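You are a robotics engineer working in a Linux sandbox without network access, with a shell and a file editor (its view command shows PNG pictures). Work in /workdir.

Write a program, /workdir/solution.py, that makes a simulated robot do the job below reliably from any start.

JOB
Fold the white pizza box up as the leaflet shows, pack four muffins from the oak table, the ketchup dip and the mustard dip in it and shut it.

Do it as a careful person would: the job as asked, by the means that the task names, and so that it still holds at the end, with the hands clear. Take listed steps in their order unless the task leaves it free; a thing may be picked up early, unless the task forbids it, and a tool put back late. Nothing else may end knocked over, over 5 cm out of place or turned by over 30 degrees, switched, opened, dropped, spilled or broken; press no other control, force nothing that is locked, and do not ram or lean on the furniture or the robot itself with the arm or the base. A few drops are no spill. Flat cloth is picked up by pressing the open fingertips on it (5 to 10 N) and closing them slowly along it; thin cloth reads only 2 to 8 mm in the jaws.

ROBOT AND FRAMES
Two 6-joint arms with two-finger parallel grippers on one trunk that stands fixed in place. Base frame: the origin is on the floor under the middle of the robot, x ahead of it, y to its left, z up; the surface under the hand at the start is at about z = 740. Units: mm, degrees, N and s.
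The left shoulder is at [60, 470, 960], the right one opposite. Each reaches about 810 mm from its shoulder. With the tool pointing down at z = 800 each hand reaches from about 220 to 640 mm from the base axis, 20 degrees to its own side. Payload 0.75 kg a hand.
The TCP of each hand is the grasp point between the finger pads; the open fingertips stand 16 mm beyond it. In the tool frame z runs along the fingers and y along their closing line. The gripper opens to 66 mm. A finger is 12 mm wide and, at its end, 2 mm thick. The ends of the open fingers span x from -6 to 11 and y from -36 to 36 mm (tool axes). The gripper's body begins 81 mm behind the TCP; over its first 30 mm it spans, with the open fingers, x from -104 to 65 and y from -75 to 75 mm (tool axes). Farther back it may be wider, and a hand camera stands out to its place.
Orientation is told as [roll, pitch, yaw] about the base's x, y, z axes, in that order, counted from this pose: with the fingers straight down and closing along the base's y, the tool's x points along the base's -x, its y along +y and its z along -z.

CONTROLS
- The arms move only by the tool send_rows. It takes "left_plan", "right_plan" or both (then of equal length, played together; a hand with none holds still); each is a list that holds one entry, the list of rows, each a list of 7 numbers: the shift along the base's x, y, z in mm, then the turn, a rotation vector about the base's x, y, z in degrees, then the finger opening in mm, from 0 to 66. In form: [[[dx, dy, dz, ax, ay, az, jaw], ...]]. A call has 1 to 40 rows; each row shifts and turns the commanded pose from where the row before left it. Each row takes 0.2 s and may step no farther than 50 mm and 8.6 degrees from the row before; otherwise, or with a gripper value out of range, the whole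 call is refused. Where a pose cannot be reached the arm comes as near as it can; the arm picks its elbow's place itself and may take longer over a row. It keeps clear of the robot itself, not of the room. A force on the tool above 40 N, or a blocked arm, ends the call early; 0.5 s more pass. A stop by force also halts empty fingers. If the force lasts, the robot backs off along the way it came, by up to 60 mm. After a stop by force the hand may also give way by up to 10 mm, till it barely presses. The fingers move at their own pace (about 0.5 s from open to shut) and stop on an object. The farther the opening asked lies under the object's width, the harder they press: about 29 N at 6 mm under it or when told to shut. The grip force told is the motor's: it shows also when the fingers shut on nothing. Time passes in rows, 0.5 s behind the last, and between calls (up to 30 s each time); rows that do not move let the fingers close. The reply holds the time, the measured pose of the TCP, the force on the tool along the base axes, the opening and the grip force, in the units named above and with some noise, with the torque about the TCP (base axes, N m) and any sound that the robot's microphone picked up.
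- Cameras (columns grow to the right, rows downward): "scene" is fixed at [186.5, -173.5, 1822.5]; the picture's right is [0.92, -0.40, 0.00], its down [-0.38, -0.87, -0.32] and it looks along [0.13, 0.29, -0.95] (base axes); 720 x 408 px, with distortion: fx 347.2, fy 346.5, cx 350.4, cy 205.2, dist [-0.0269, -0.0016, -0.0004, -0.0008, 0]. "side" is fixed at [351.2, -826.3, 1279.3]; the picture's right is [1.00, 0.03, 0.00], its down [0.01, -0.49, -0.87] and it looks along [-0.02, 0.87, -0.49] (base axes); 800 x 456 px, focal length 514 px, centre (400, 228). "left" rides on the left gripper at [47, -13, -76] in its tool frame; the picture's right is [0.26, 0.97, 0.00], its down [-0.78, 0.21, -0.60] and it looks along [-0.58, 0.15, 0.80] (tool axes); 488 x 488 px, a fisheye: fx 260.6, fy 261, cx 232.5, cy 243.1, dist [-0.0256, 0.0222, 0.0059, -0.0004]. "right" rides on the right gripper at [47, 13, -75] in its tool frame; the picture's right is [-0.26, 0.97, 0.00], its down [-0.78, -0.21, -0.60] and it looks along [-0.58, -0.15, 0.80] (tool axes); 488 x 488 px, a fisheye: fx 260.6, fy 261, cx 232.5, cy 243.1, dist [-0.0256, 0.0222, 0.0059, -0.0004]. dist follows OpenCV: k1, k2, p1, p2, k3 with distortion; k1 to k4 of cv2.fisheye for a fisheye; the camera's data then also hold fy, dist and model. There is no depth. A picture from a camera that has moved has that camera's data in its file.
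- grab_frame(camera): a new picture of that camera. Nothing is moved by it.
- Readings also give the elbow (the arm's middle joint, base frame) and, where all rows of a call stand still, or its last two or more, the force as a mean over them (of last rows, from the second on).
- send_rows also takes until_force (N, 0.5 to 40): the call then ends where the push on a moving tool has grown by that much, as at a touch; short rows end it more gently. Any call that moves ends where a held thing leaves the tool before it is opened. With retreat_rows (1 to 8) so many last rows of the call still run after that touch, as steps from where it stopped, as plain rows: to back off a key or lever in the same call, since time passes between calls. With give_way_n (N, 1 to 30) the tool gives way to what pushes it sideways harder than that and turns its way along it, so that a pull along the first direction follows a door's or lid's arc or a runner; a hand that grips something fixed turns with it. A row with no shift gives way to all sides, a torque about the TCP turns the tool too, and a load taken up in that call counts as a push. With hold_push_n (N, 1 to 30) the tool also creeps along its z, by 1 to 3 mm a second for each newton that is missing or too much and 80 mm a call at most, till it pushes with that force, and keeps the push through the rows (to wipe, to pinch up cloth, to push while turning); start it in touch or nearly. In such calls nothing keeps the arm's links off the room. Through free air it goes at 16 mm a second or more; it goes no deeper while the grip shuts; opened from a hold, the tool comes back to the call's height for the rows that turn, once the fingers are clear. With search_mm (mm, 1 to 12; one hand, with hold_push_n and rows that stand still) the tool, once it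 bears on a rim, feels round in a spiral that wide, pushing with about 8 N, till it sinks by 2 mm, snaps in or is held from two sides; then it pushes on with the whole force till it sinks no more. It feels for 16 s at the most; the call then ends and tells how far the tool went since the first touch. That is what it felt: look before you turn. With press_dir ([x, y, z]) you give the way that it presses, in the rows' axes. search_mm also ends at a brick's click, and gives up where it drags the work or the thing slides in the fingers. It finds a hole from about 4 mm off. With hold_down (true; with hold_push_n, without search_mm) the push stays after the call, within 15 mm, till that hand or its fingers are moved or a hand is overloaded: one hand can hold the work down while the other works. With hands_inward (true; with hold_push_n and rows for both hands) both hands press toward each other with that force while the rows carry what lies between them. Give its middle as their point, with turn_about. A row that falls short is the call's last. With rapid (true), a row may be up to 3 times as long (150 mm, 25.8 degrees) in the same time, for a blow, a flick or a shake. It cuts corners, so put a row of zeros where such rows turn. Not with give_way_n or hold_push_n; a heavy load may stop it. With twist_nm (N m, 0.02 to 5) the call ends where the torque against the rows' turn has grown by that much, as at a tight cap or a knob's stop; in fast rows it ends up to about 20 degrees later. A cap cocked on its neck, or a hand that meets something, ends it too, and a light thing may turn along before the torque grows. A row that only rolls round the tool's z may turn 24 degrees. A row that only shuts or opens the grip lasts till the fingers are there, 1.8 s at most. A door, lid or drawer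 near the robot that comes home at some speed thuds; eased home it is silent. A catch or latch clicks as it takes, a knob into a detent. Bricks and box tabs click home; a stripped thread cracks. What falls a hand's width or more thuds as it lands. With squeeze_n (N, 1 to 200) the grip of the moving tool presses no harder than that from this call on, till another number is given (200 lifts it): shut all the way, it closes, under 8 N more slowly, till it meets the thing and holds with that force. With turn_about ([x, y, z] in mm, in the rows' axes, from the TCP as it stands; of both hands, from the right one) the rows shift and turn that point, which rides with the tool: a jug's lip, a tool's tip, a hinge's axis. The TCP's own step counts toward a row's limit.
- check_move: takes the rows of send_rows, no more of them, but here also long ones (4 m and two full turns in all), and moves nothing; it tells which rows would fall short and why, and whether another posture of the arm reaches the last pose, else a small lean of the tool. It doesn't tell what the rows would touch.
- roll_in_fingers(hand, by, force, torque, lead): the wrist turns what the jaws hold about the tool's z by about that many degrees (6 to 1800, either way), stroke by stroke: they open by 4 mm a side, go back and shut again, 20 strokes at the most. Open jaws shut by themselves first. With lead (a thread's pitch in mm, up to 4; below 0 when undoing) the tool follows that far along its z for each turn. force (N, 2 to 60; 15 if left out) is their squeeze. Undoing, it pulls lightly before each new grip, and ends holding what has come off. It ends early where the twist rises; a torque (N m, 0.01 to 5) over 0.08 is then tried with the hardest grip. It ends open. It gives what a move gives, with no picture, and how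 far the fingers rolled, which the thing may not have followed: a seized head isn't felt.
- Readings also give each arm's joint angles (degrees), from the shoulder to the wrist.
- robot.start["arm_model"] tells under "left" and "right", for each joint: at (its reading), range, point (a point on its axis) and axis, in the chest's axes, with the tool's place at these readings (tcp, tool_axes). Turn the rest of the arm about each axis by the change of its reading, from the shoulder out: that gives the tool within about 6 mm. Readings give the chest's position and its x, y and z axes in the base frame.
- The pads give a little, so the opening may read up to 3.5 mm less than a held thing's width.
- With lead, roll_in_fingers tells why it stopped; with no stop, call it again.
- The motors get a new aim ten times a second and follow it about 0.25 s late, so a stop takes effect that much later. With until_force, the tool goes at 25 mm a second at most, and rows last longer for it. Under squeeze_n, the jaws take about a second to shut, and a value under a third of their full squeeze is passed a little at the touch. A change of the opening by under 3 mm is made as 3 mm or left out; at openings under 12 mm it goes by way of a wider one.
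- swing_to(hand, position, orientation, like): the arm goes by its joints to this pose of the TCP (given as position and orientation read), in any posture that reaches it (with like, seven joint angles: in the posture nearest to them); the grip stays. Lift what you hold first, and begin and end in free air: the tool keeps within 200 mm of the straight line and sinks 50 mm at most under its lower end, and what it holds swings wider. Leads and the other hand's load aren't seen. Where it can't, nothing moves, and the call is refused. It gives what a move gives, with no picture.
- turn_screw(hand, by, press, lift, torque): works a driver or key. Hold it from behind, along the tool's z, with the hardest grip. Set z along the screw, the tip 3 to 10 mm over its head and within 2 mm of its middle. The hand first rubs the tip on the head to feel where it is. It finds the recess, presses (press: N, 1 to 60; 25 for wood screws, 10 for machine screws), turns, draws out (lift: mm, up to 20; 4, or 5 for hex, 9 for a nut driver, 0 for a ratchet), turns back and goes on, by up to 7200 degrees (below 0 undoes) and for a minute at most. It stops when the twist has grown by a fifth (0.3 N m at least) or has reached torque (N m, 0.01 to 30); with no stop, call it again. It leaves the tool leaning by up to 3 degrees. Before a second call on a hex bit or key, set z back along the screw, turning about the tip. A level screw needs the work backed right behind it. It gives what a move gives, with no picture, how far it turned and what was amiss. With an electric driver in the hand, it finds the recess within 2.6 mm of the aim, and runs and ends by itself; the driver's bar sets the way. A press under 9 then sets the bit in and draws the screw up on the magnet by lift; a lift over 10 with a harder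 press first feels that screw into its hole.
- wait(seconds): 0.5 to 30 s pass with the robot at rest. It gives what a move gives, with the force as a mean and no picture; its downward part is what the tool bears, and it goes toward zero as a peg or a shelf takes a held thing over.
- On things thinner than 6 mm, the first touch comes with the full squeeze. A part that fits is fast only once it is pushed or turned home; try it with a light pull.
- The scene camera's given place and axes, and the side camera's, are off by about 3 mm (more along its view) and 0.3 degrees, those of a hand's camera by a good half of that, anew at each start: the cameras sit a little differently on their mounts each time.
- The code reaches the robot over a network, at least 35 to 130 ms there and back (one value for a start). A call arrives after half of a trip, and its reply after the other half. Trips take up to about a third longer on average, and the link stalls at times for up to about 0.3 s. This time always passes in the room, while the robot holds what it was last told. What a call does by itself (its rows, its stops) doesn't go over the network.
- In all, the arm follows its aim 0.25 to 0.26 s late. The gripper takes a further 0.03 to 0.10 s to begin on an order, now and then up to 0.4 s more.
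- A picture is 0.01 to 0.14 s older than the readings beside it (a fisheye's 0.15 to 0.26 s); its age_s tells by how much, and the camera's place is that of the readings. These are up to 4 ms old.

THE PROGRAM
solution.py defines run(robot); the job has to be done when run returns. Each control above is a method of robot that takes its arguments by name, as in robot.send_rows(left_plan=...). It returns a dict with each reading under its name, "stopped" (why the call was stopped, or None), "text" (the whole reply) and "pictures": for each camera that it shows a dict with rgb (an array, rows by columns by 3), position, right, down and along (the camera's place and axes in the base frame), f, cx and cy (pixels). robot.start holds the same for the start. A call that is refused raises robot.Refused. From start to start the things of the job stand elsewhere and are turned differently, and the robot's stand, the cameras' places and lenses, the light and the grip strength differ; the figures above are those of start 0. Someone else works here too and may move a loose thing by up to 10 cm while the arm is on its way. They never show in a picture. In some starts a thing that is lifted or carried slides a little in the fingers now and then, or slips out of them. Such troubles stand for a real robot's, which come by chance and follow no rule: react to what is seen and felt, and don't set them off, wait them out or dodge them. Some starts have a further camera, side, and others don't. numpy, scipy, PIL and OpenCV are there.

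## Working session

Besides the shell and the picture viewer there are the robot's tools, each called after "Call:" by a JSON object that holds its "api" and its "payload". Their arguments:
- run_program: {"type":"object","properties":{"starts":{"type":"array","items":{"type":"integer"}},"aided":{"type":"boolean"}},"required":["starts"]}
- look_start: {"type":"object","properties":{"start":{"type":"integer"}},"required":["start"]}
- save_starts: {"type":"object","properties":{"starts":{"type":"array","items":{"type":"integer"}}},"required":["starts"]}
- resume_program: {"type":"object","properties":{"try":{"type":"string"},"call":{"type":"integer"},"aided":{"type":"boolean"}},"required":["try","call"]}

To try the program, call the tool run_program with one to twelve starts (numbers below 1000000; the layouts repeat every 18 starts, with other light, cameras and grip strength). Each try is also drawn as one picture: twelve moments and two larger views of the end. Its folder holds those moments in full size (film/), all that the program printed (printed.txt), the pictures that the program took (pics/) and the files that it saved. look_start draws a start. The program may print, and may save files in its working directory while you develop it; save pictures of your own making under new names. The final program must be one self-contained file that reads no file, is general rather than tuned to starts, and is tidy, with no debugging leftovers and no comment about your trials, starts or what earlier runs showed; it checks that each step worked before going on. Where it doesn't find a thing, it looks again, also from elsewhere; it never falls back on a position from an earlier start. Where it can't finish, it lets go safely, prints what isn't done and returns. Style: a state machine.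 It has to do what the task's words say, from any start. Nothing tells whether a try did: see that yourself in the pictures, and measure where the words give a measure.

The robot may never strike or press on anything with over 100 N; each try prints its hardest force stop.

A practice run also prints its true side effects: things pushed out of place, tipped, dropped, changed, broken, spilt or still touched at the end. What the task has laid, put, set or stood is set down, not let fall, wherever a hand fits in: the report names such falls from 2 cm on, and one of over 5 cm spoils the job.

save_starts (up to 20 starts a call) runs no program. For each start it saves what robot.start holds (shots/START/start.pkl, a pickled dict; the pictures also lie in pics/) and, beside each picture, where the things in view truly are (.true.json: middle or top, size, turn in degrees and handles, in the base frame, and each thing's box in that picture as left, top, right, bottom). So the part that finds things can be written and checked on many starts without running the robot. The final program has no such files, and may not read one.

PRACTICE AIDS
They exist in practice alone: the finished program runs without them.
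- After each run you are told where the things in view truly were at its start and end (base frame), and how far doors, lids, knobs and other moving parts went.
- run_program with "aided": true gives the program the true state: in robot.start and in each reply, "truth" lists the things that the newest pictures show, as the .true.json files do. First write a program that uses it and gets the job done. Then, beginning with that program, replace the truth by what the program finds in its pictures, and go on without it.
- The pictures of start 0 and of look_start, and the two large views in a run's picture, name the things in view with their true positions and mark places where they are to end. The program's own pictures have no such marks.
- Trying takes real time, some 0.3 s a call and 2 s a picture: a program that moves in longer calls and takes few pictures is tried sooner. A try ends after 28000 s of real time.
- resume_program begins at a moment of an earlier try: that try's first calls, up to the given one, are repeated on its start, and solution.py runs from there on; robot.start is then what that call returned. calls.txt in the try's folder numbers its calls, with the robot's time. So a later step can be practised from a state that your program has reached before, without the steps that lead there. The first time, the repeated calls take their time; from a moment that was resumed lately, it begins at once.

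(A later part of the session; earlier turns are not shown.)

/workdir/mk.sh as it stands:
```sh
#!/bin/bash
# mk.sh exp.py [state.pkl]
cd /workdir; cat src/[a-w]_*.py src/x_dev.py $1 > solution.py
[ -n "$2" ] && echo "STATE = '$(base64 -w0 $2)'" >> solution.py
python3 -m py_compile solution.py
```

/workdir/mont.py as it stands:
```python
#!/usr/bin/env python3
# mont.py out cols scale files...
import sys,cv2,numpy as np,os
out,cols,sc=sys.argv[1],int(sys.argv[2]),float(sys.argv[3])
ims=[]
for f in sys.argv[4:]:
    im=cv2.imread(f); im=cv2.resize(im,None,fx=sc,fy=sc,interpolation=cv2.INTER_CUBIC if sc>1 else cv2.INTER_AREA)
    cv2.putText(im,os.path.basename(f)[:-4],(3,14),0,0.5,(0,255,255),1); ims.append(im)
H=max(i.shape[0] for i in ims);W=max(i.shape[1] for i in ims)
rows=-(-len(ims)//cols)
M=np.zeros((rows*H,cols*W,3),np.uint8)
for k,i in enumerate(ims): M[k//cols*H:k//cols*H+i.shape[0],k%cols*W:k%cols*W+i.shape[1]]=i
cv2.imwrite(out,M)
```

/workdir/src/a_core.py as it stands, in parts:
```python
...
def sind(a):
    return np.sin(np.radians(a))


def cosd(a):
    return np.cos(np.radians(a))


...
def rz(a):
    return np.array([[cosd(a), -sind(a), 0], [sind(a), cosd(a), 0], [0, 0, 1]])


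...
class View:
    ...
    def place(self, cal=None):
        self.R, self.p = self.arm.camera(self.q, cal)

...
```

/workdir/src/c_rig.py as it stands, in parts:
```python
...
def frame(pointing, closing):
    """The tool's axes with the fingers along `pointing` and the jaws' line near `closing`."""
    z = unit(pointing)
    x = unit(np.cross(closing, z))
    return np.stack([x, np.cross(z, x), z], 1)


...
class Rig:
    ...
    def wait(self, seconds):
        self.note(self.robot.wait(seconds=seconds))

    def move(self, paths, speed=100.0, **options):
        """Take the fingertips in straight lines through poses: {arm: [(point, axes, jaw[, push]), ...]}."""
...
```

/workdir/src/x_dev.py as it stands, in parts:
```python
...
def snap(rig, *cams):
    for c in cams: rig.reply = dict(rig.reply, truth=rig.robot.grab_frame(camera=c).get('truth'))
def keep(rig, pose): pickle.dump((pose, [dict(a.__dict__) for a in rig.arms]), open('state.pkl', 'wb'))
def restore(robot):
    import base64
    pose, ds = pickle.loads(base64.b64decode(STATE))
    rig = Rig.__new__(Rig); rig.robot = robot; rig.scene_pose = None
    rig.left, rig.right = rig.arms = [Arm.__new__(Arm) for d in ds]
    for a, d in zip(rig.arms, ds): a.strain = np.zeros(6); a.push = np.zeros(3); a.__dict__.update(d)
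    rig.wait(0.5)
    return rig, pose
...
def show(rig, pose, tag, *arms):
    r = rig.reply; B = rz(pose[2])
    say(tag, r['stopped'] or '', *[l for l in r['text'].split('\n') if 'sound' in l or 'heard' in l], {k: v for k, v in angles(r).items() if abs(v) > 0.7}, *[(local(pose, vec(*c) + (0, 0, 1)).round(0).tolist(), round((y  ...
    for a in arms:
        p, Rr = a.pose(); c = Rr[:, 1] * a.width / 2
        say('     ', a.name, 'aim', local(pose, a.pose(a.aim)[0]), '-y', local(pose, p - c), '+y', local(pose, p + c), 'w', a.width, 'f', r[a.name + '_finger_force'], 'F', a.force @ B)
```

```bash
cd /workdir; cat runs/019_start12/log.txt; python3 mont.py tmp/m.png 3 0.8 runs/019_start12/pics/*.png
```

```text
down  {'left side': 11.7} ([-0.0, 0.0, -1.0], 0, 0)
      left aim [130.5  40.   17.8] -y [101.7  41.1  32.7] +y [160.4  41.3   3.4] w 65.6 f 0.0 F [-5.1  4.1  3.3]
in  {'left side': 11.9} ([-0.0, 0.0, -1.0], 0, 0)
      left aim [113.5  40.   17.8] -y [86.2 40.6 32.7] +y [145.   40.6   3.6] w 65.6 f 1.0 F [11.5 -8.6 -6.1]
arc 15  {'left side': 21.9} ([-0.0, 0.0, -1.0], 0, 0)
      left aim [106.4  40.   24.7] -y [82.9 40.2 41.8] +y [142.3  40.6  13.1] w 66.0 f 1.4 F [14.7 -6.8 -7.2]
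arc 25  {'left side': 29.8} ([-0.0, 0.0, -1.0], 0, 0)
      left aim [103.7  40.   32.2] -y [79.6 40.4 48.8] +y [139.   40.6  20.2] w 66.0 f 0.6 F [13.4 -8.1 -7.1]
arc 35  {'left side': 36.6} ([-0.0, 0.0, -1.0], 0, 0)
      left aim [99.7 40.  39.1] -y [76.  40.3 55.1] +y [135.2  40.7  26. ] w 66.0 f 0.8 F [13.6 -7.9 -7.8]
arc 45  {'left side': 45.4} ([-0.0, 0.0, -1.0], 0, 0)
      left aim [94.5 40.  45.3] -y [70.3 40.3 62. ] +y [129.6  40.7  32.9] w 66.0 f 0.8 F [14.5 -7.3 -5.4]
arc 55  {'left side': 54.0} ([-0.0, 0.0, -1.0], 0, 0)
      left aim [88.4 40.  50.4] -y [64.  40.7 67.4] +y [123.3  40.8  38.3] w 66.0 f 1.6 F [14.3 -7.9 -4.3]
arc 65  {'left side': 62.4} ([-0.0, 0.0, -1.0], 0, 0)
      left aim [81.4 40.  54.4] -y [56.5 40.4 71. ] +y [115.8  40.5  41.9] w 66.0 f 0.9 F [14.  -6.8 -4.4]
arc 75  {'left side': 71.5} ([-0.0, 0.0, -1.0], 0, 0)
      left aim [73.9 40.  57.2] -y [48.9 40.3 73.4] +y [108.2  40.5  44.4] w 66.0 f 1.1 F [14.5 -6.5 -4.4]
x 130  {'left side': 47.3} ([-0.0, 0.0, -1.0], 0, 0)
      left aim [97. 40. 42.] -y [65.8 41.  39.9] +y [131.4  41.4  39.6] w 65.6 f 0.4 F [ 9.  -8.  -5.6]
x 110  {'left side': 62.2} ([-0.0, 0.0, -1.0], 0, 0)
      left aim [77. 40. 42.] -y [53.4 39.5 45.9] +y [119.4  39.9  47.2] w 66.0 f 1.2 F [12.5 -7.6 -1.5]
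x 104  {'left side': 69.6} ([-0.0, 0.0, -1.0], 0, 0)
      left aim [71. 40. 42.] -y [46.6 39.2 47.8] +y [112.6  39.6  49. ] w 66.0 f 1.5 F [12.4 -6.9 -1. ]
x 98  {'left side': 75.6} ([-0.0, 0.0, -1.0], 0, 0)
      left aim [65. 40. 42.] -y [40.8 38.5 47.4] +y [106.8  38.9  48.7] w 66.0 f 0.8 F [11.1 -7.6 -2.4]
x 93  {'left side': 81.8} ([-0.0, 0.0, -1.0], 0, 0)
      left aim [60. 40. 42.] -y [35.1 38.8 47.2] +y [101.1  39.   48.5] w 66.0 f 0.8 F [10.3 -8.5 -1.6]
x 88  {'left side': 87.6} ([-0.0, 0.0, -1.0], 0, 0)
      left aim [55. 40. 42.] -y [29.5 38.5 46. ] +y [95.5 38.6 47.1] w 66.0 f 1.2 F [ 9.2 -8.8 -2.6]
x 83  {'left side': 92.4} ([-0.0, 0.0, -1.0], 0, 0)
      left aim [50. 40. 42.] -y [24.8 38.5 45.6] +y [90.8 38.7 46.8] w 66.0 f 1.2 F [10.  -7.2 -2.2]
x 78  {'left side': 97.9} ([-0.0, 0.0, -1.0], 0, 0)
      left aim [45. 40. 42.] -y [20.4 38.4 45.1] +y [86.4 38.7 46.4] w 66.0 f 0.8 F [10.  -7.1 -1.8]
x 83  {'left side': 95.2} ([-0.0, 0.0, -1.0], 0, 0)
      left aim [50. 40. 42.] -y [22.7 39.5 43.7] +y [88.7 39.3 44.4] w 66.0 f 0.7 F [-3.3  6.7  3.3]
x 88  {'left side': 91.4} ([-1.0, 0.0, -1.0], 0, 0)
      left aim [55. 40. 42.] -y [25.5 39.4 43.8] +y [91.5 39.4 44.5] w 66.0 f 0.4 F [-3.5  7.5  2. ]
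x 93  {'left side': 87.2} ([-1.0, 0.0, -1.0], 0, 0)
      left aim [60. 40. 42.] -y [29.8 40.8 43.5] +y [95.8 40.6 44. ] w 66.0 f 1.3 F [-4.6  7.   1.6]
x 98  {'left side': 82.1} ([-1.0, 0.0, -1.0], 0, 0)
      left aim [65. 40. 42.] -y [34.4 40.5 42.4] +y [100.4  40.5  42.9] w 66.0 f 1.0 F [-4.5  7.6  2.8]
x 110  {'left side': 72.3} ([-1.0, 0.0, -1.0], 0, 0)
      left aim [77. 40. 42.] -y [44.1 41.6 40.7] +y [109.7  41.3  41. ] w 65.6 f 0.9 F [-6.3  7.2  0.8]
wait  {'left side': 70.3} ([-0.0, 0.0, -1.0], 0, 0)
wait  {'left side': 68.6} ([-1.0, -1.0, -1.0], 0, 0)
```

View /workdir/tmp/m.png

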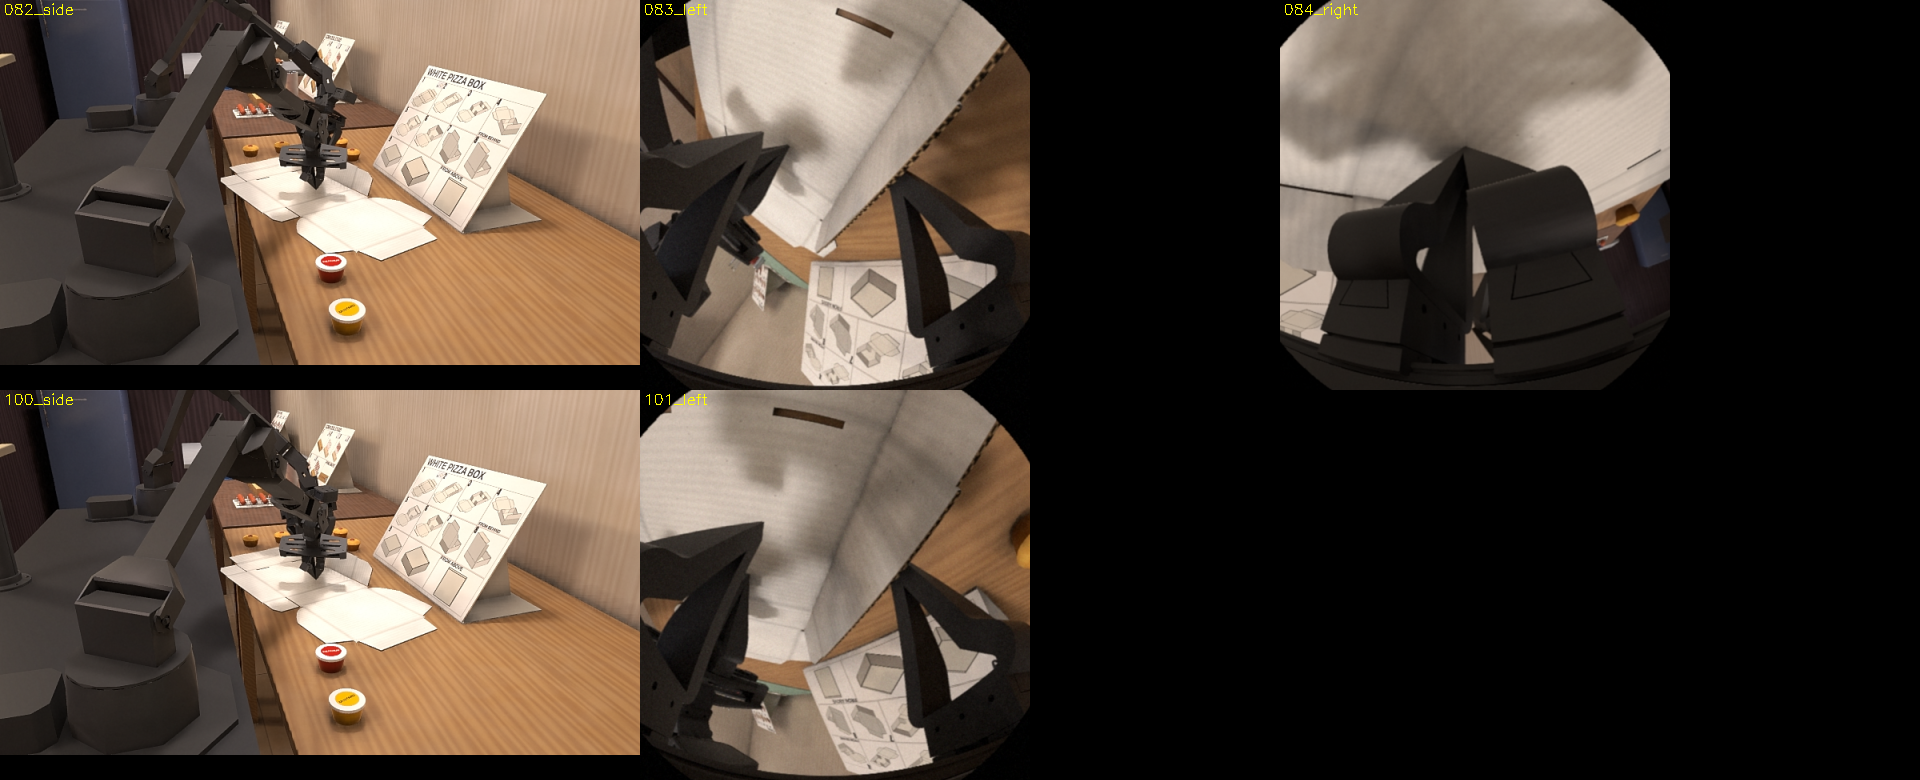

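```bash
cd /workdir; tail -1 runs/019_start12/calls.txt
cat > exp.py <<'EOF'
def run(robot):
    rig, pose = restore(robot); L, R = rig.arms
    B = rz(pose[2]); W = lambda *p: place(pose, p)
    def outer(x, z, p, jaw, push=(0, 0, 0), y=40):
        Rl = B @ frame(p, np.cross(p, (0, 1, 0)))
        return (W(x, y, z) - Rl[:, 1] * jaw / 2, Rl, jaw, B @ push)
    p = (0, -0.3, -0.95)
    def free(tag):
        rig.move({L: [outer(128, 36, p, 66)]}, speed=40); show(rig, pose, tag)
        rig.wait(10); show(rig, pose, ' 10s'); rig.wait(30); show(rig, pose, ' 40s')
    snap(rig, 'left'); free('free')
    rig.move({L: [outer(81, 36, p, 66)]}, speed=40); show(rig, pose, 'in', L); free('quick')
    rig.move({L: [outer(81, 36, p, 66)]}, speed=40); show(rig, pose, 'in', L); rig.wait(30); rig.wait(30); show(rig, pose, 'in', L); free('long')
    rig.move({L: [outer(68, 36, p, 66)]}, speed=40); show(rig, pose, 'in', L); free('more')
    rig.move({L: [outer(58, 36, p, 66)]}, speed=40); show(rig, pose, 'in', L); free('more')
    keep(rig, pose)
EOF
./mk.sh exp.py runs/019_start12/state.pkl
```

```text
83 181.2 s wait
```

Call:
{"api": "resume_program", "payload": {"try": "019_start12", "call": 83, "aided": true}}

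```text
start 12: the program ran to its end; ended at 466 s after 23 calls; force stops 0; side effects: sale box is still touched; picture: runs/020_start12/film.png
truly, at the start (base frame, mm): white pizza box middle [385.0, 121.0, 741.0], turned -164.0 degrees; muffin middle [571.0, 278.0, 756.0], turned 50.0 degrees; white pizza box inside top [385.0, 119.0, 743.0], turned -164.0 degrees; muffin middle [573.0, 392.0, 756.0], turned 145.0 degrees; muffin middle [393.0, 402.0, 756.0], turned 9.0 degrees; muffin middle [299.0, 394.0, 756.0], turned -26.0 degrees; ketchup dip middle [334.0, -292.0, 755.0], turned -6.0 degrees; mustard dip middle [317.0, -419.0, 755.0], turned 23.0 degrees; white pizza box left front ear middle [466.0, 272.0, 741.0], turned to -0.0 degrees (shut 90.0, open 0.0); white pizza box inner wall middle [333.0, 302.0, 741.0], turned to -0.0 degrees (shut 90.0, open 0.0); white pizza box wall top middle [341.0, 272.0, 741.0], turned to -0.0 degrees (shut 90.0, open 0.0); white pizza box right back ear middle [304.0, -30.0, 741.0], turned to 0.0 degrees (shut 90.0, open 0.0); white pizza box front wall middle [350.0, 241.0, 741.0], turned to -0.0 degrees (shut 90.0, open 0.0); white pizza box right side middle [270.0, 87.0, 741.0], turned to 0.0 degrees (shut 90.0, open 0.0); white pizza box back wall middle [420.0, 0.0, 741.0], turned to -0.0 degrees (shut 90.0, open 0.0); white pizza box right lid wing middle [349.0, -149.0, 741.0], turned to 0.0 degrees (shut 90.0, open 0.0)
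truly, at the end (base frame, mm): white pizza box middle [377.0, 120.0, 741.0], turned -161.0 degrees; muffin middle [571.0, 278.0, 756.0], turned 50.0 degrees; white pizza box inside top [378.0, 118.0, 743.0], turned -161.0 degrees; muffin middle [573.0, 392.0, 756.0], turned 145.0 degrees; muffin middle [393.0, 402.0, 756.0], turned 9.0 degrees; muffin middle [299.0, 394.0, 756.0], turned -26.0 degrees; ketchup dip middle [334.0, -292.0, 755.0], turned -6.0 degrees; mustard dip middle [317.0, -419.0, 755.0], turned 23.0 degrees; white pizza box left side middle [475.0, 154.0, 767.0], turned to 64.0 degrees (shut 90.0, open 0.0); white pizza box back wall middle [417.0, 1.0, 741.0], turned to 0.2 degrees (shut 90.0, open 0.0); white pizza box left front ear middle [436.0, 270.0, 767.0], turned to -0.0 degrees (shut 90.0, open 0.0); white pizza box left back ear middle [515.0, 37.0, 767.0], turned to 0.1 degrees (shut 90.0, open 0.0); white pizza box front wall middle [336.0, 239.0, 742.0], turned to 0.1 degrees (shut 90.0, open 0.0); white pizza box right side middle [263.0, 81.0, 742.0], turned to 0.2 degrees (shut 90.0, open 0.0); white pizza box right back ear middle [303.0, -35.0, 742.0], turned to 0.2 degrees (shut 90.0, open 0.0); white pizza box wall top middle [326.0, 269.0, 742.0], turned to -0.1 degrees (shut 90.0, open 0.0)
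truly, parts that move: white pizza box left front ear turns from 90 (shut) to 0 (open) degrees: -0 at the start, -0 to -0 on the way, -0 at the end; white pizza box inner wall turns from 90 (shut) to 0 (open) degrees: -0 at the start, -0 to -0 on the way, -0 at the end; white pizza box wall top turns from 90 (shut) to 0 (open) degrees: -0 at the start, -0.1 to -0 on the way, -0.1 at the end; white pizza box right back ear turns from 90 (shut) to 0 (open) degrees: 0 at the start, 0 to 0.2 on the way, 0.2 at the end; white pizza box front wall turns from 90 (shut) to 0 (open) degrees: -0 at the start, -0 to 0.3 on the way, 0.1 at the end; white pizza box right side turns from 90 (shut) to 0 (open) degrees: 0 at the start, 0 to 0.2 on the way, 0.2 at the end; white pizza box back wall turns from 90 (shut) to 0 (open) degrees: -0 at the start, -0 to 0.2 on the way, 0.2 at the end; white pizza box right lid wing turns from 90 (shut) to 0 (open) degrees: 0 at the start, 0 to 0 on the way, 0 at the end
```

```bash
cd /workdir; cat runs/020_start12/log.txt
```

```text
free  {'left side': 51.6} ([-1.0, -1.0, -1.0], 0, 0)
 10s  {'left side': 50.8} ([-1.0, -1.0, -1.0], 0, 0)
 40s  {'left side': 50.7} ([-1.0, -1.0, -1.0], 0, 0)
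in  {'left side': 96.6} ([-1.0, -1.0, -1.0], 0, 0)
      left aim [48. 40. 36.] -y [22.4 39.9 37.8] +y [88.4 40.6 38.6] w 66.0 f 0.5 F [10.2 -8.6 -5.9]
quick  {'left side': 51.9} ([-1.0, -1.0, -1.0], 0, 0)
 10s  {'left side': 51.8} ([-1.0, -1.0, -1.0], 0, 0)
 40s  {'left side': 51.8} ([-1.0, -1.0, -1.0], 0, 0)
in  {'left side': 93.6} ([-1.0, -1.0, -1.0], 0, 0)
      left aim [48. 40. 36.] -y [24.7 40.2 37.9] +y [90.7 41.8 38.3] w 66.0 f 0.8 F [12.4 -6.9 -3.9]
in  {'left side': 97.1} ([-2.0, -0.0, -1.0], 0, 0)
      left aim [48. 40. 36.] -y [21.2 39.6 42.3] +y [87.2 40.1 43.1] w 66.0 f 0.9 F [ 3.8 -0.1 -1.8]
long  {'left side': 55.8} ([-2.0, -0.0, -1.0], 0, 0)
 10s  {'left side': 55.8} ([-1.0, -1.0, -1.0], 0, 0)
 40s  {'left side': 55.8} ([-1.0, -1.0, -1.0], 0, 0)
in  {'left side': 114.3} ([-1.0, -1.0, -1.0], 0, 0)
      left aim [35. 40. 36.] -y [ 9.9 39.6 38.1] +y [75.9 40.7 38.8] w 66.0 f 1.3 F [11.6 -7.1 -4.3]
more  {'left side': 59.4} ([-1.0, -1.0, -1.0], 0, 0)
 10s  {'left side': 59.3} ([-1.0, -1.0, -1.0], 0, 0)
 40s  {'left side': 59.3} ([-1.0, -1.0, -1.0], 0, 0)
in  {'left side': 126.1} ([-1.0, -1.0, -1.0], 0, 0)
      left aim [25. 40. 36.] -y [-1.  40.7 39. ] +y [65.  41.3 39.8] w 66.0 f 0.8 F [10.6 -8.4 -3.6]
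more  {'left side': 64.1} ([-1.0, -1.0, -1.0], 0, 0)
 10s  {'left side': 64.1} ([-1.0, -1.0, -1.0], 0, 0)
 40s  {'left side': 64.0} ([-1.0, -1.0, -1.0], 0, 0)
```

```bash
cd /workdir; tail -1 runs/020_start12/calls.txt
cat > exp.py <<'EOF'
def run(robot):
    rig, pose = restore(robot); L, R = rig.arms
    B = rz(pose[2]); W = lambda *p: place(pose, p)
    p = (0, -0.3, -0.95); Rl = B @ frame(p, np.cross(p, (0, 1, 0)))
    def arc(a, r=45, push=(0, 0, 0)): return (W(91.5 + r * cosd(a) + 3 * sind(a), 50, -1.5 + r * sind(a) - 3 * cosd(a)), Rl, 0, B @ push)
    rig.move({L: [(W(100, 50, 90), Rl, 66), (W(135, 50, 90), Rl, 0), (W(135, 50, 40), Rl, 0)]}); snap(rig, 'left')
    for top in (140, 155, 170, 180):
        rig.move({L: [arc(a) for a in range(60, top + 1, 5)]}, speed=60); show(rig, pose, 'in', L)
        if top == 180:
            rig.move({L: [arc(180, push=(0, 0, -8))]}, speed=60); show(rig, pose, 'pressed', L); snap(rig, 'left', 'side')
        rig.move({L: [arc(a) for a in range(top, 50, -10)]}, speed=60); show(rig, pose, 'free')
    rig.wait(30); show(rig, pose, 'free'); snap(rig, 'left', 'side')
    keep(rig, pose)
EOF
./mk.sh exp.py runs/020_start12/state.pkl
```

```text
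106 466.4 s wait
```

Call:
{"api": "resume_program", "payload": {"try": "020_start12", "call": 106, "aided": true}}

```text
start 12: the program ran to its end; ended at 533 s after 17 calls; force stops 0; side effects: sale box is still touched; picture: runs/021_start12/film.png
truly, at the start (base frame, mm): white pizza box middle [385.0, 121.0, 741.0], turned -164.0 degrees; muffin middle [571.0, 278.0, 756.0], turned 50.0 degrees; white pizza box inside top [385.0, 119.0, 743.0], turned -164.0 degrees; muffin middle [573.0, 392.0, 756.0], turned 145.0 degrees; muffin middle [393.0, 402.0, 756.0], turned 9.0 degrees; muffin middle [299.0, 394.0, 756.0], turned -26.0 degrees; ketchup dip middle [334.0, -292.0, 755.0], turned -6.0 degrees; mustard dip middle [317.0, -419.0, 755.0], turned 23.0 degrees; white pizza box left front ear middle [466.0, 272.0, 741.0], turned to -0.0 degrees (shut 90.0, open 0.0); white pizza box inner wall middle [333.0, 302.0, 741.0], turned to -0.0 degrees (shut 90.0, open 0.0); white pizza box wall top middle [341.0, 272.0, 741.0], turned to -0.0 degrees (shut 90.0, open 0.0); white pizza box right back ear middle [304.0, -30.0, 741.0], turned to 0.0 degrees (shut 90.0, open 0.0); white pizza box front wall middle [350.0, 241.0, 741.0], turned to -0.0 degrees (shut 90.0, open 0.0); white pizza box right side middle [270.0, 87.0, 741.0], turned to 0.0 degrees (shut 90.0, open 0.0); white pizza box back wall middle [420.0, 0.0, 741.0], turned to -0.0 degrees (shut 90.0, open 0.0); white pizza box right lid wing middle [349.0, -149.0, 741.0], turned to 0.0 degrees (shut 90.0, open 0.0)
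truly, at the end (base frame, mm): white pizza box middle [377.0, 120.0, 741.0], turned -161.0 degrees; muffin middle [571.0, 278.0, 756.0], turned 50.0 degrees; white pizza box inside top [377.0, 118.0, 743.0], turned -161.0 degrees; muffin middle [573.0, 392.0, 756.0], turned 145.0 degrees; muffin middle [393.0, 402.0, 756.0], turned 9.0 degrees; muffin middle [299.0, 394.0, 756.0], turned -26.0 degrees; ketchup dip middle [334.0, -292.0, 755.0], turned -6.0 degrees; mustard dip middle [317.0, -419.0, 755.0], turned 23.0 degrees; white pizza box left side middle [466.0, 150.0, 770.0], turned to 84.5 degrees (shut 90.0, open 0.0); white pizza box left front ear middle [432.0, 268.0, 769.0], turned to -10.8 degrees (shut 90.0, open 0.0); white pizza box back wall middle [418.0, 1.0, 742.0], turned to 0.2 degrees (shut 90.0, open 0.0); white pizza box left back ear middle [511.0, 37.0, 769.0], turned to -10.8 degrees (shut 90.0, open 0.0); white pizza box front wall middle [336.0, 238.0, 742.0], turned to 0.0 degrees (shut 90.0, open 0.0); white pizza box right side middle [263.0, 81.0, 742.0], turned to 0.2 degrees (shut 90.0, open 0.0); white pizza box right back ear middle [303.0, -35.0, 742.0], turned to 0.2 degrees (shut 90.0, open 0.0); white pizza box wall top middle [326.0, 268.0, 742.0], turned to -0.1 degrees (shut 90.0, open 0.0)
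truly, parts that move: white pizza box left front ear turns from 90 (shut) to 0 (open) degrees: -0 at the start, -27.9 to -0 on the way, -10.8 at the end; white pizza box inner wall turns from 90 (shut) to 0 (open) degrees: -0 at the start, -0 to -0 on the way, -0 at the end; white pizza box wall top turns from 90 (shut) to 0 (open) degrees: -0 at the start, -0.1 to -0 on the way, -0.1 at the end; white pizza box right back ear turns from 90 (shut) to 0 (open) degrees: 0 at the start, 0 to 0.2 on the way, 0.2 at the end; white pizza box front wall turns from 90 (shut) to 0 (open) degrees: -0 at the start, -0 to 0.2 on the way, 0 at the end; white pizza box right side turns from 90 (shut) to 0 (open) degrees: 0 at the start, 0 to 0.2 on the way, 0.2 at the end; white pizza box back wall turns from 90 (shut) to 0 (open) degrees: -0 at the start, -0 to 0.2 on the way, 0.2 at the end; white pizza box right lid wing turns from 90 (shut) to 0 (open) degrees: 0 at the start, 0 to 0 on the way, 0 at the end
```

```bash
cd /workdir; cat runs/021_start12/log.txt
```

```text
in  {'left side': 131.2} ([-1.0, -1.0, -1.0], 0, 0)
      left aim [59.  50.  29.7] -y [64.8 49.8 35.1] +y [64.8 49.8 35.1] w 0.0 f 19.6 F [ 5.9 -1.   4.2]
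free  {'left side': 72.4} ([-1.0, -1.0, -1.0], 0, 0)
in  {'left side': 137.0, 'left front ear': -3.7, 'left back ear': -3.7} ([-1.0, -1.0, -1.0], 0, 0)
      left aim [52.  50.  20.2] -y [63.3 47.8 30.2] +y [63.3 47.8 30.2] w 0.0 f 19.2 F [ 7.5  2.1 12.3]
free  {'left side': 75.0, 'left front ear': -1.0, 'left back ear': -1.0} ([-1.0, -1.0, -1.0], 0, 0)
in  {'left side': 141.6, 'left front ear': -13.0, 'left back ear': -12.9} ([-1.0, -1.0, -1.0], 0, 0)
      left aim [47.7 50.   9.3] -y [64.5 45.9 24.9] +y [64.5 45.9 24.9] w 0.0 f 19.5 F [10.2  5.  17.9]
free  {'left side': 79.8, 'left front ear': -3.7, 'left back ear': -3.6} ([-1.0, -1.0, -1.0], 0, 0)
in  {'left side': 144.2, 'left front ear': -19.8, 'left back ear': -19.8} ([-1.0, -1.0, -1.0], 0, 0)
      left aim [46.5 50.   1.5] -y [63.7 45.2 23.5] +y [63.7 45.2 23.5] w 0.0 f 20.0 F [ 8.   9.1 22.6]
pressed  {'left side': 147.0, 'left front ear': -27.8, 'left back ear': -27.8} ([-1.0, -1.0, -1.0], 0, 0)
      left aim [46.5 50.   1.5] -y [63.1 45.3 21.5] +y [63.1 45.3 21.5] w 0.0 f 20.0 F [12.5  3.5 22. ]
free  {'left side': 84.5, 'left front ear': -10.8, 'left back ear': -10.8} ([-1.0, -1.0, -1.0], 0, 0)
free  {'left side': 84.5, 'left front ear': -10.8, 'left back ear': -10.8} ([-1.0, -1.0, -1.0], 0, 0)
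```

```bash
cd /workdir && ls && wc -l src/*.py && cat mk.sh
```

```text
__pycache__
base.py
exp.py
fit1.py
fit2.py
fit3.py
fit4.py
fit5.py
fit6.py
fit7.py
fit8.py
geo.py
kin.py
mk.sh
mont.py
pics
plan.py
runs
shots
solution.py
src
start0
t.py
t_blank.py
tmp
  252 src/a_core.py
  199 src/b_blank.py
  110 src/c_rig.py
   57 src/x_dev.py
  618 total
#!/bin/bash
# mk.sh exp.py [state.pkl]
cd /workdir; cat src/[a-w]_*.py src/x_dev.py $1 > solution.py
[ -n "$2" ] && echo "STATE = '$(base64 -w0 $2)'" >> solution.py
python3 -m py_compile solution.py
```

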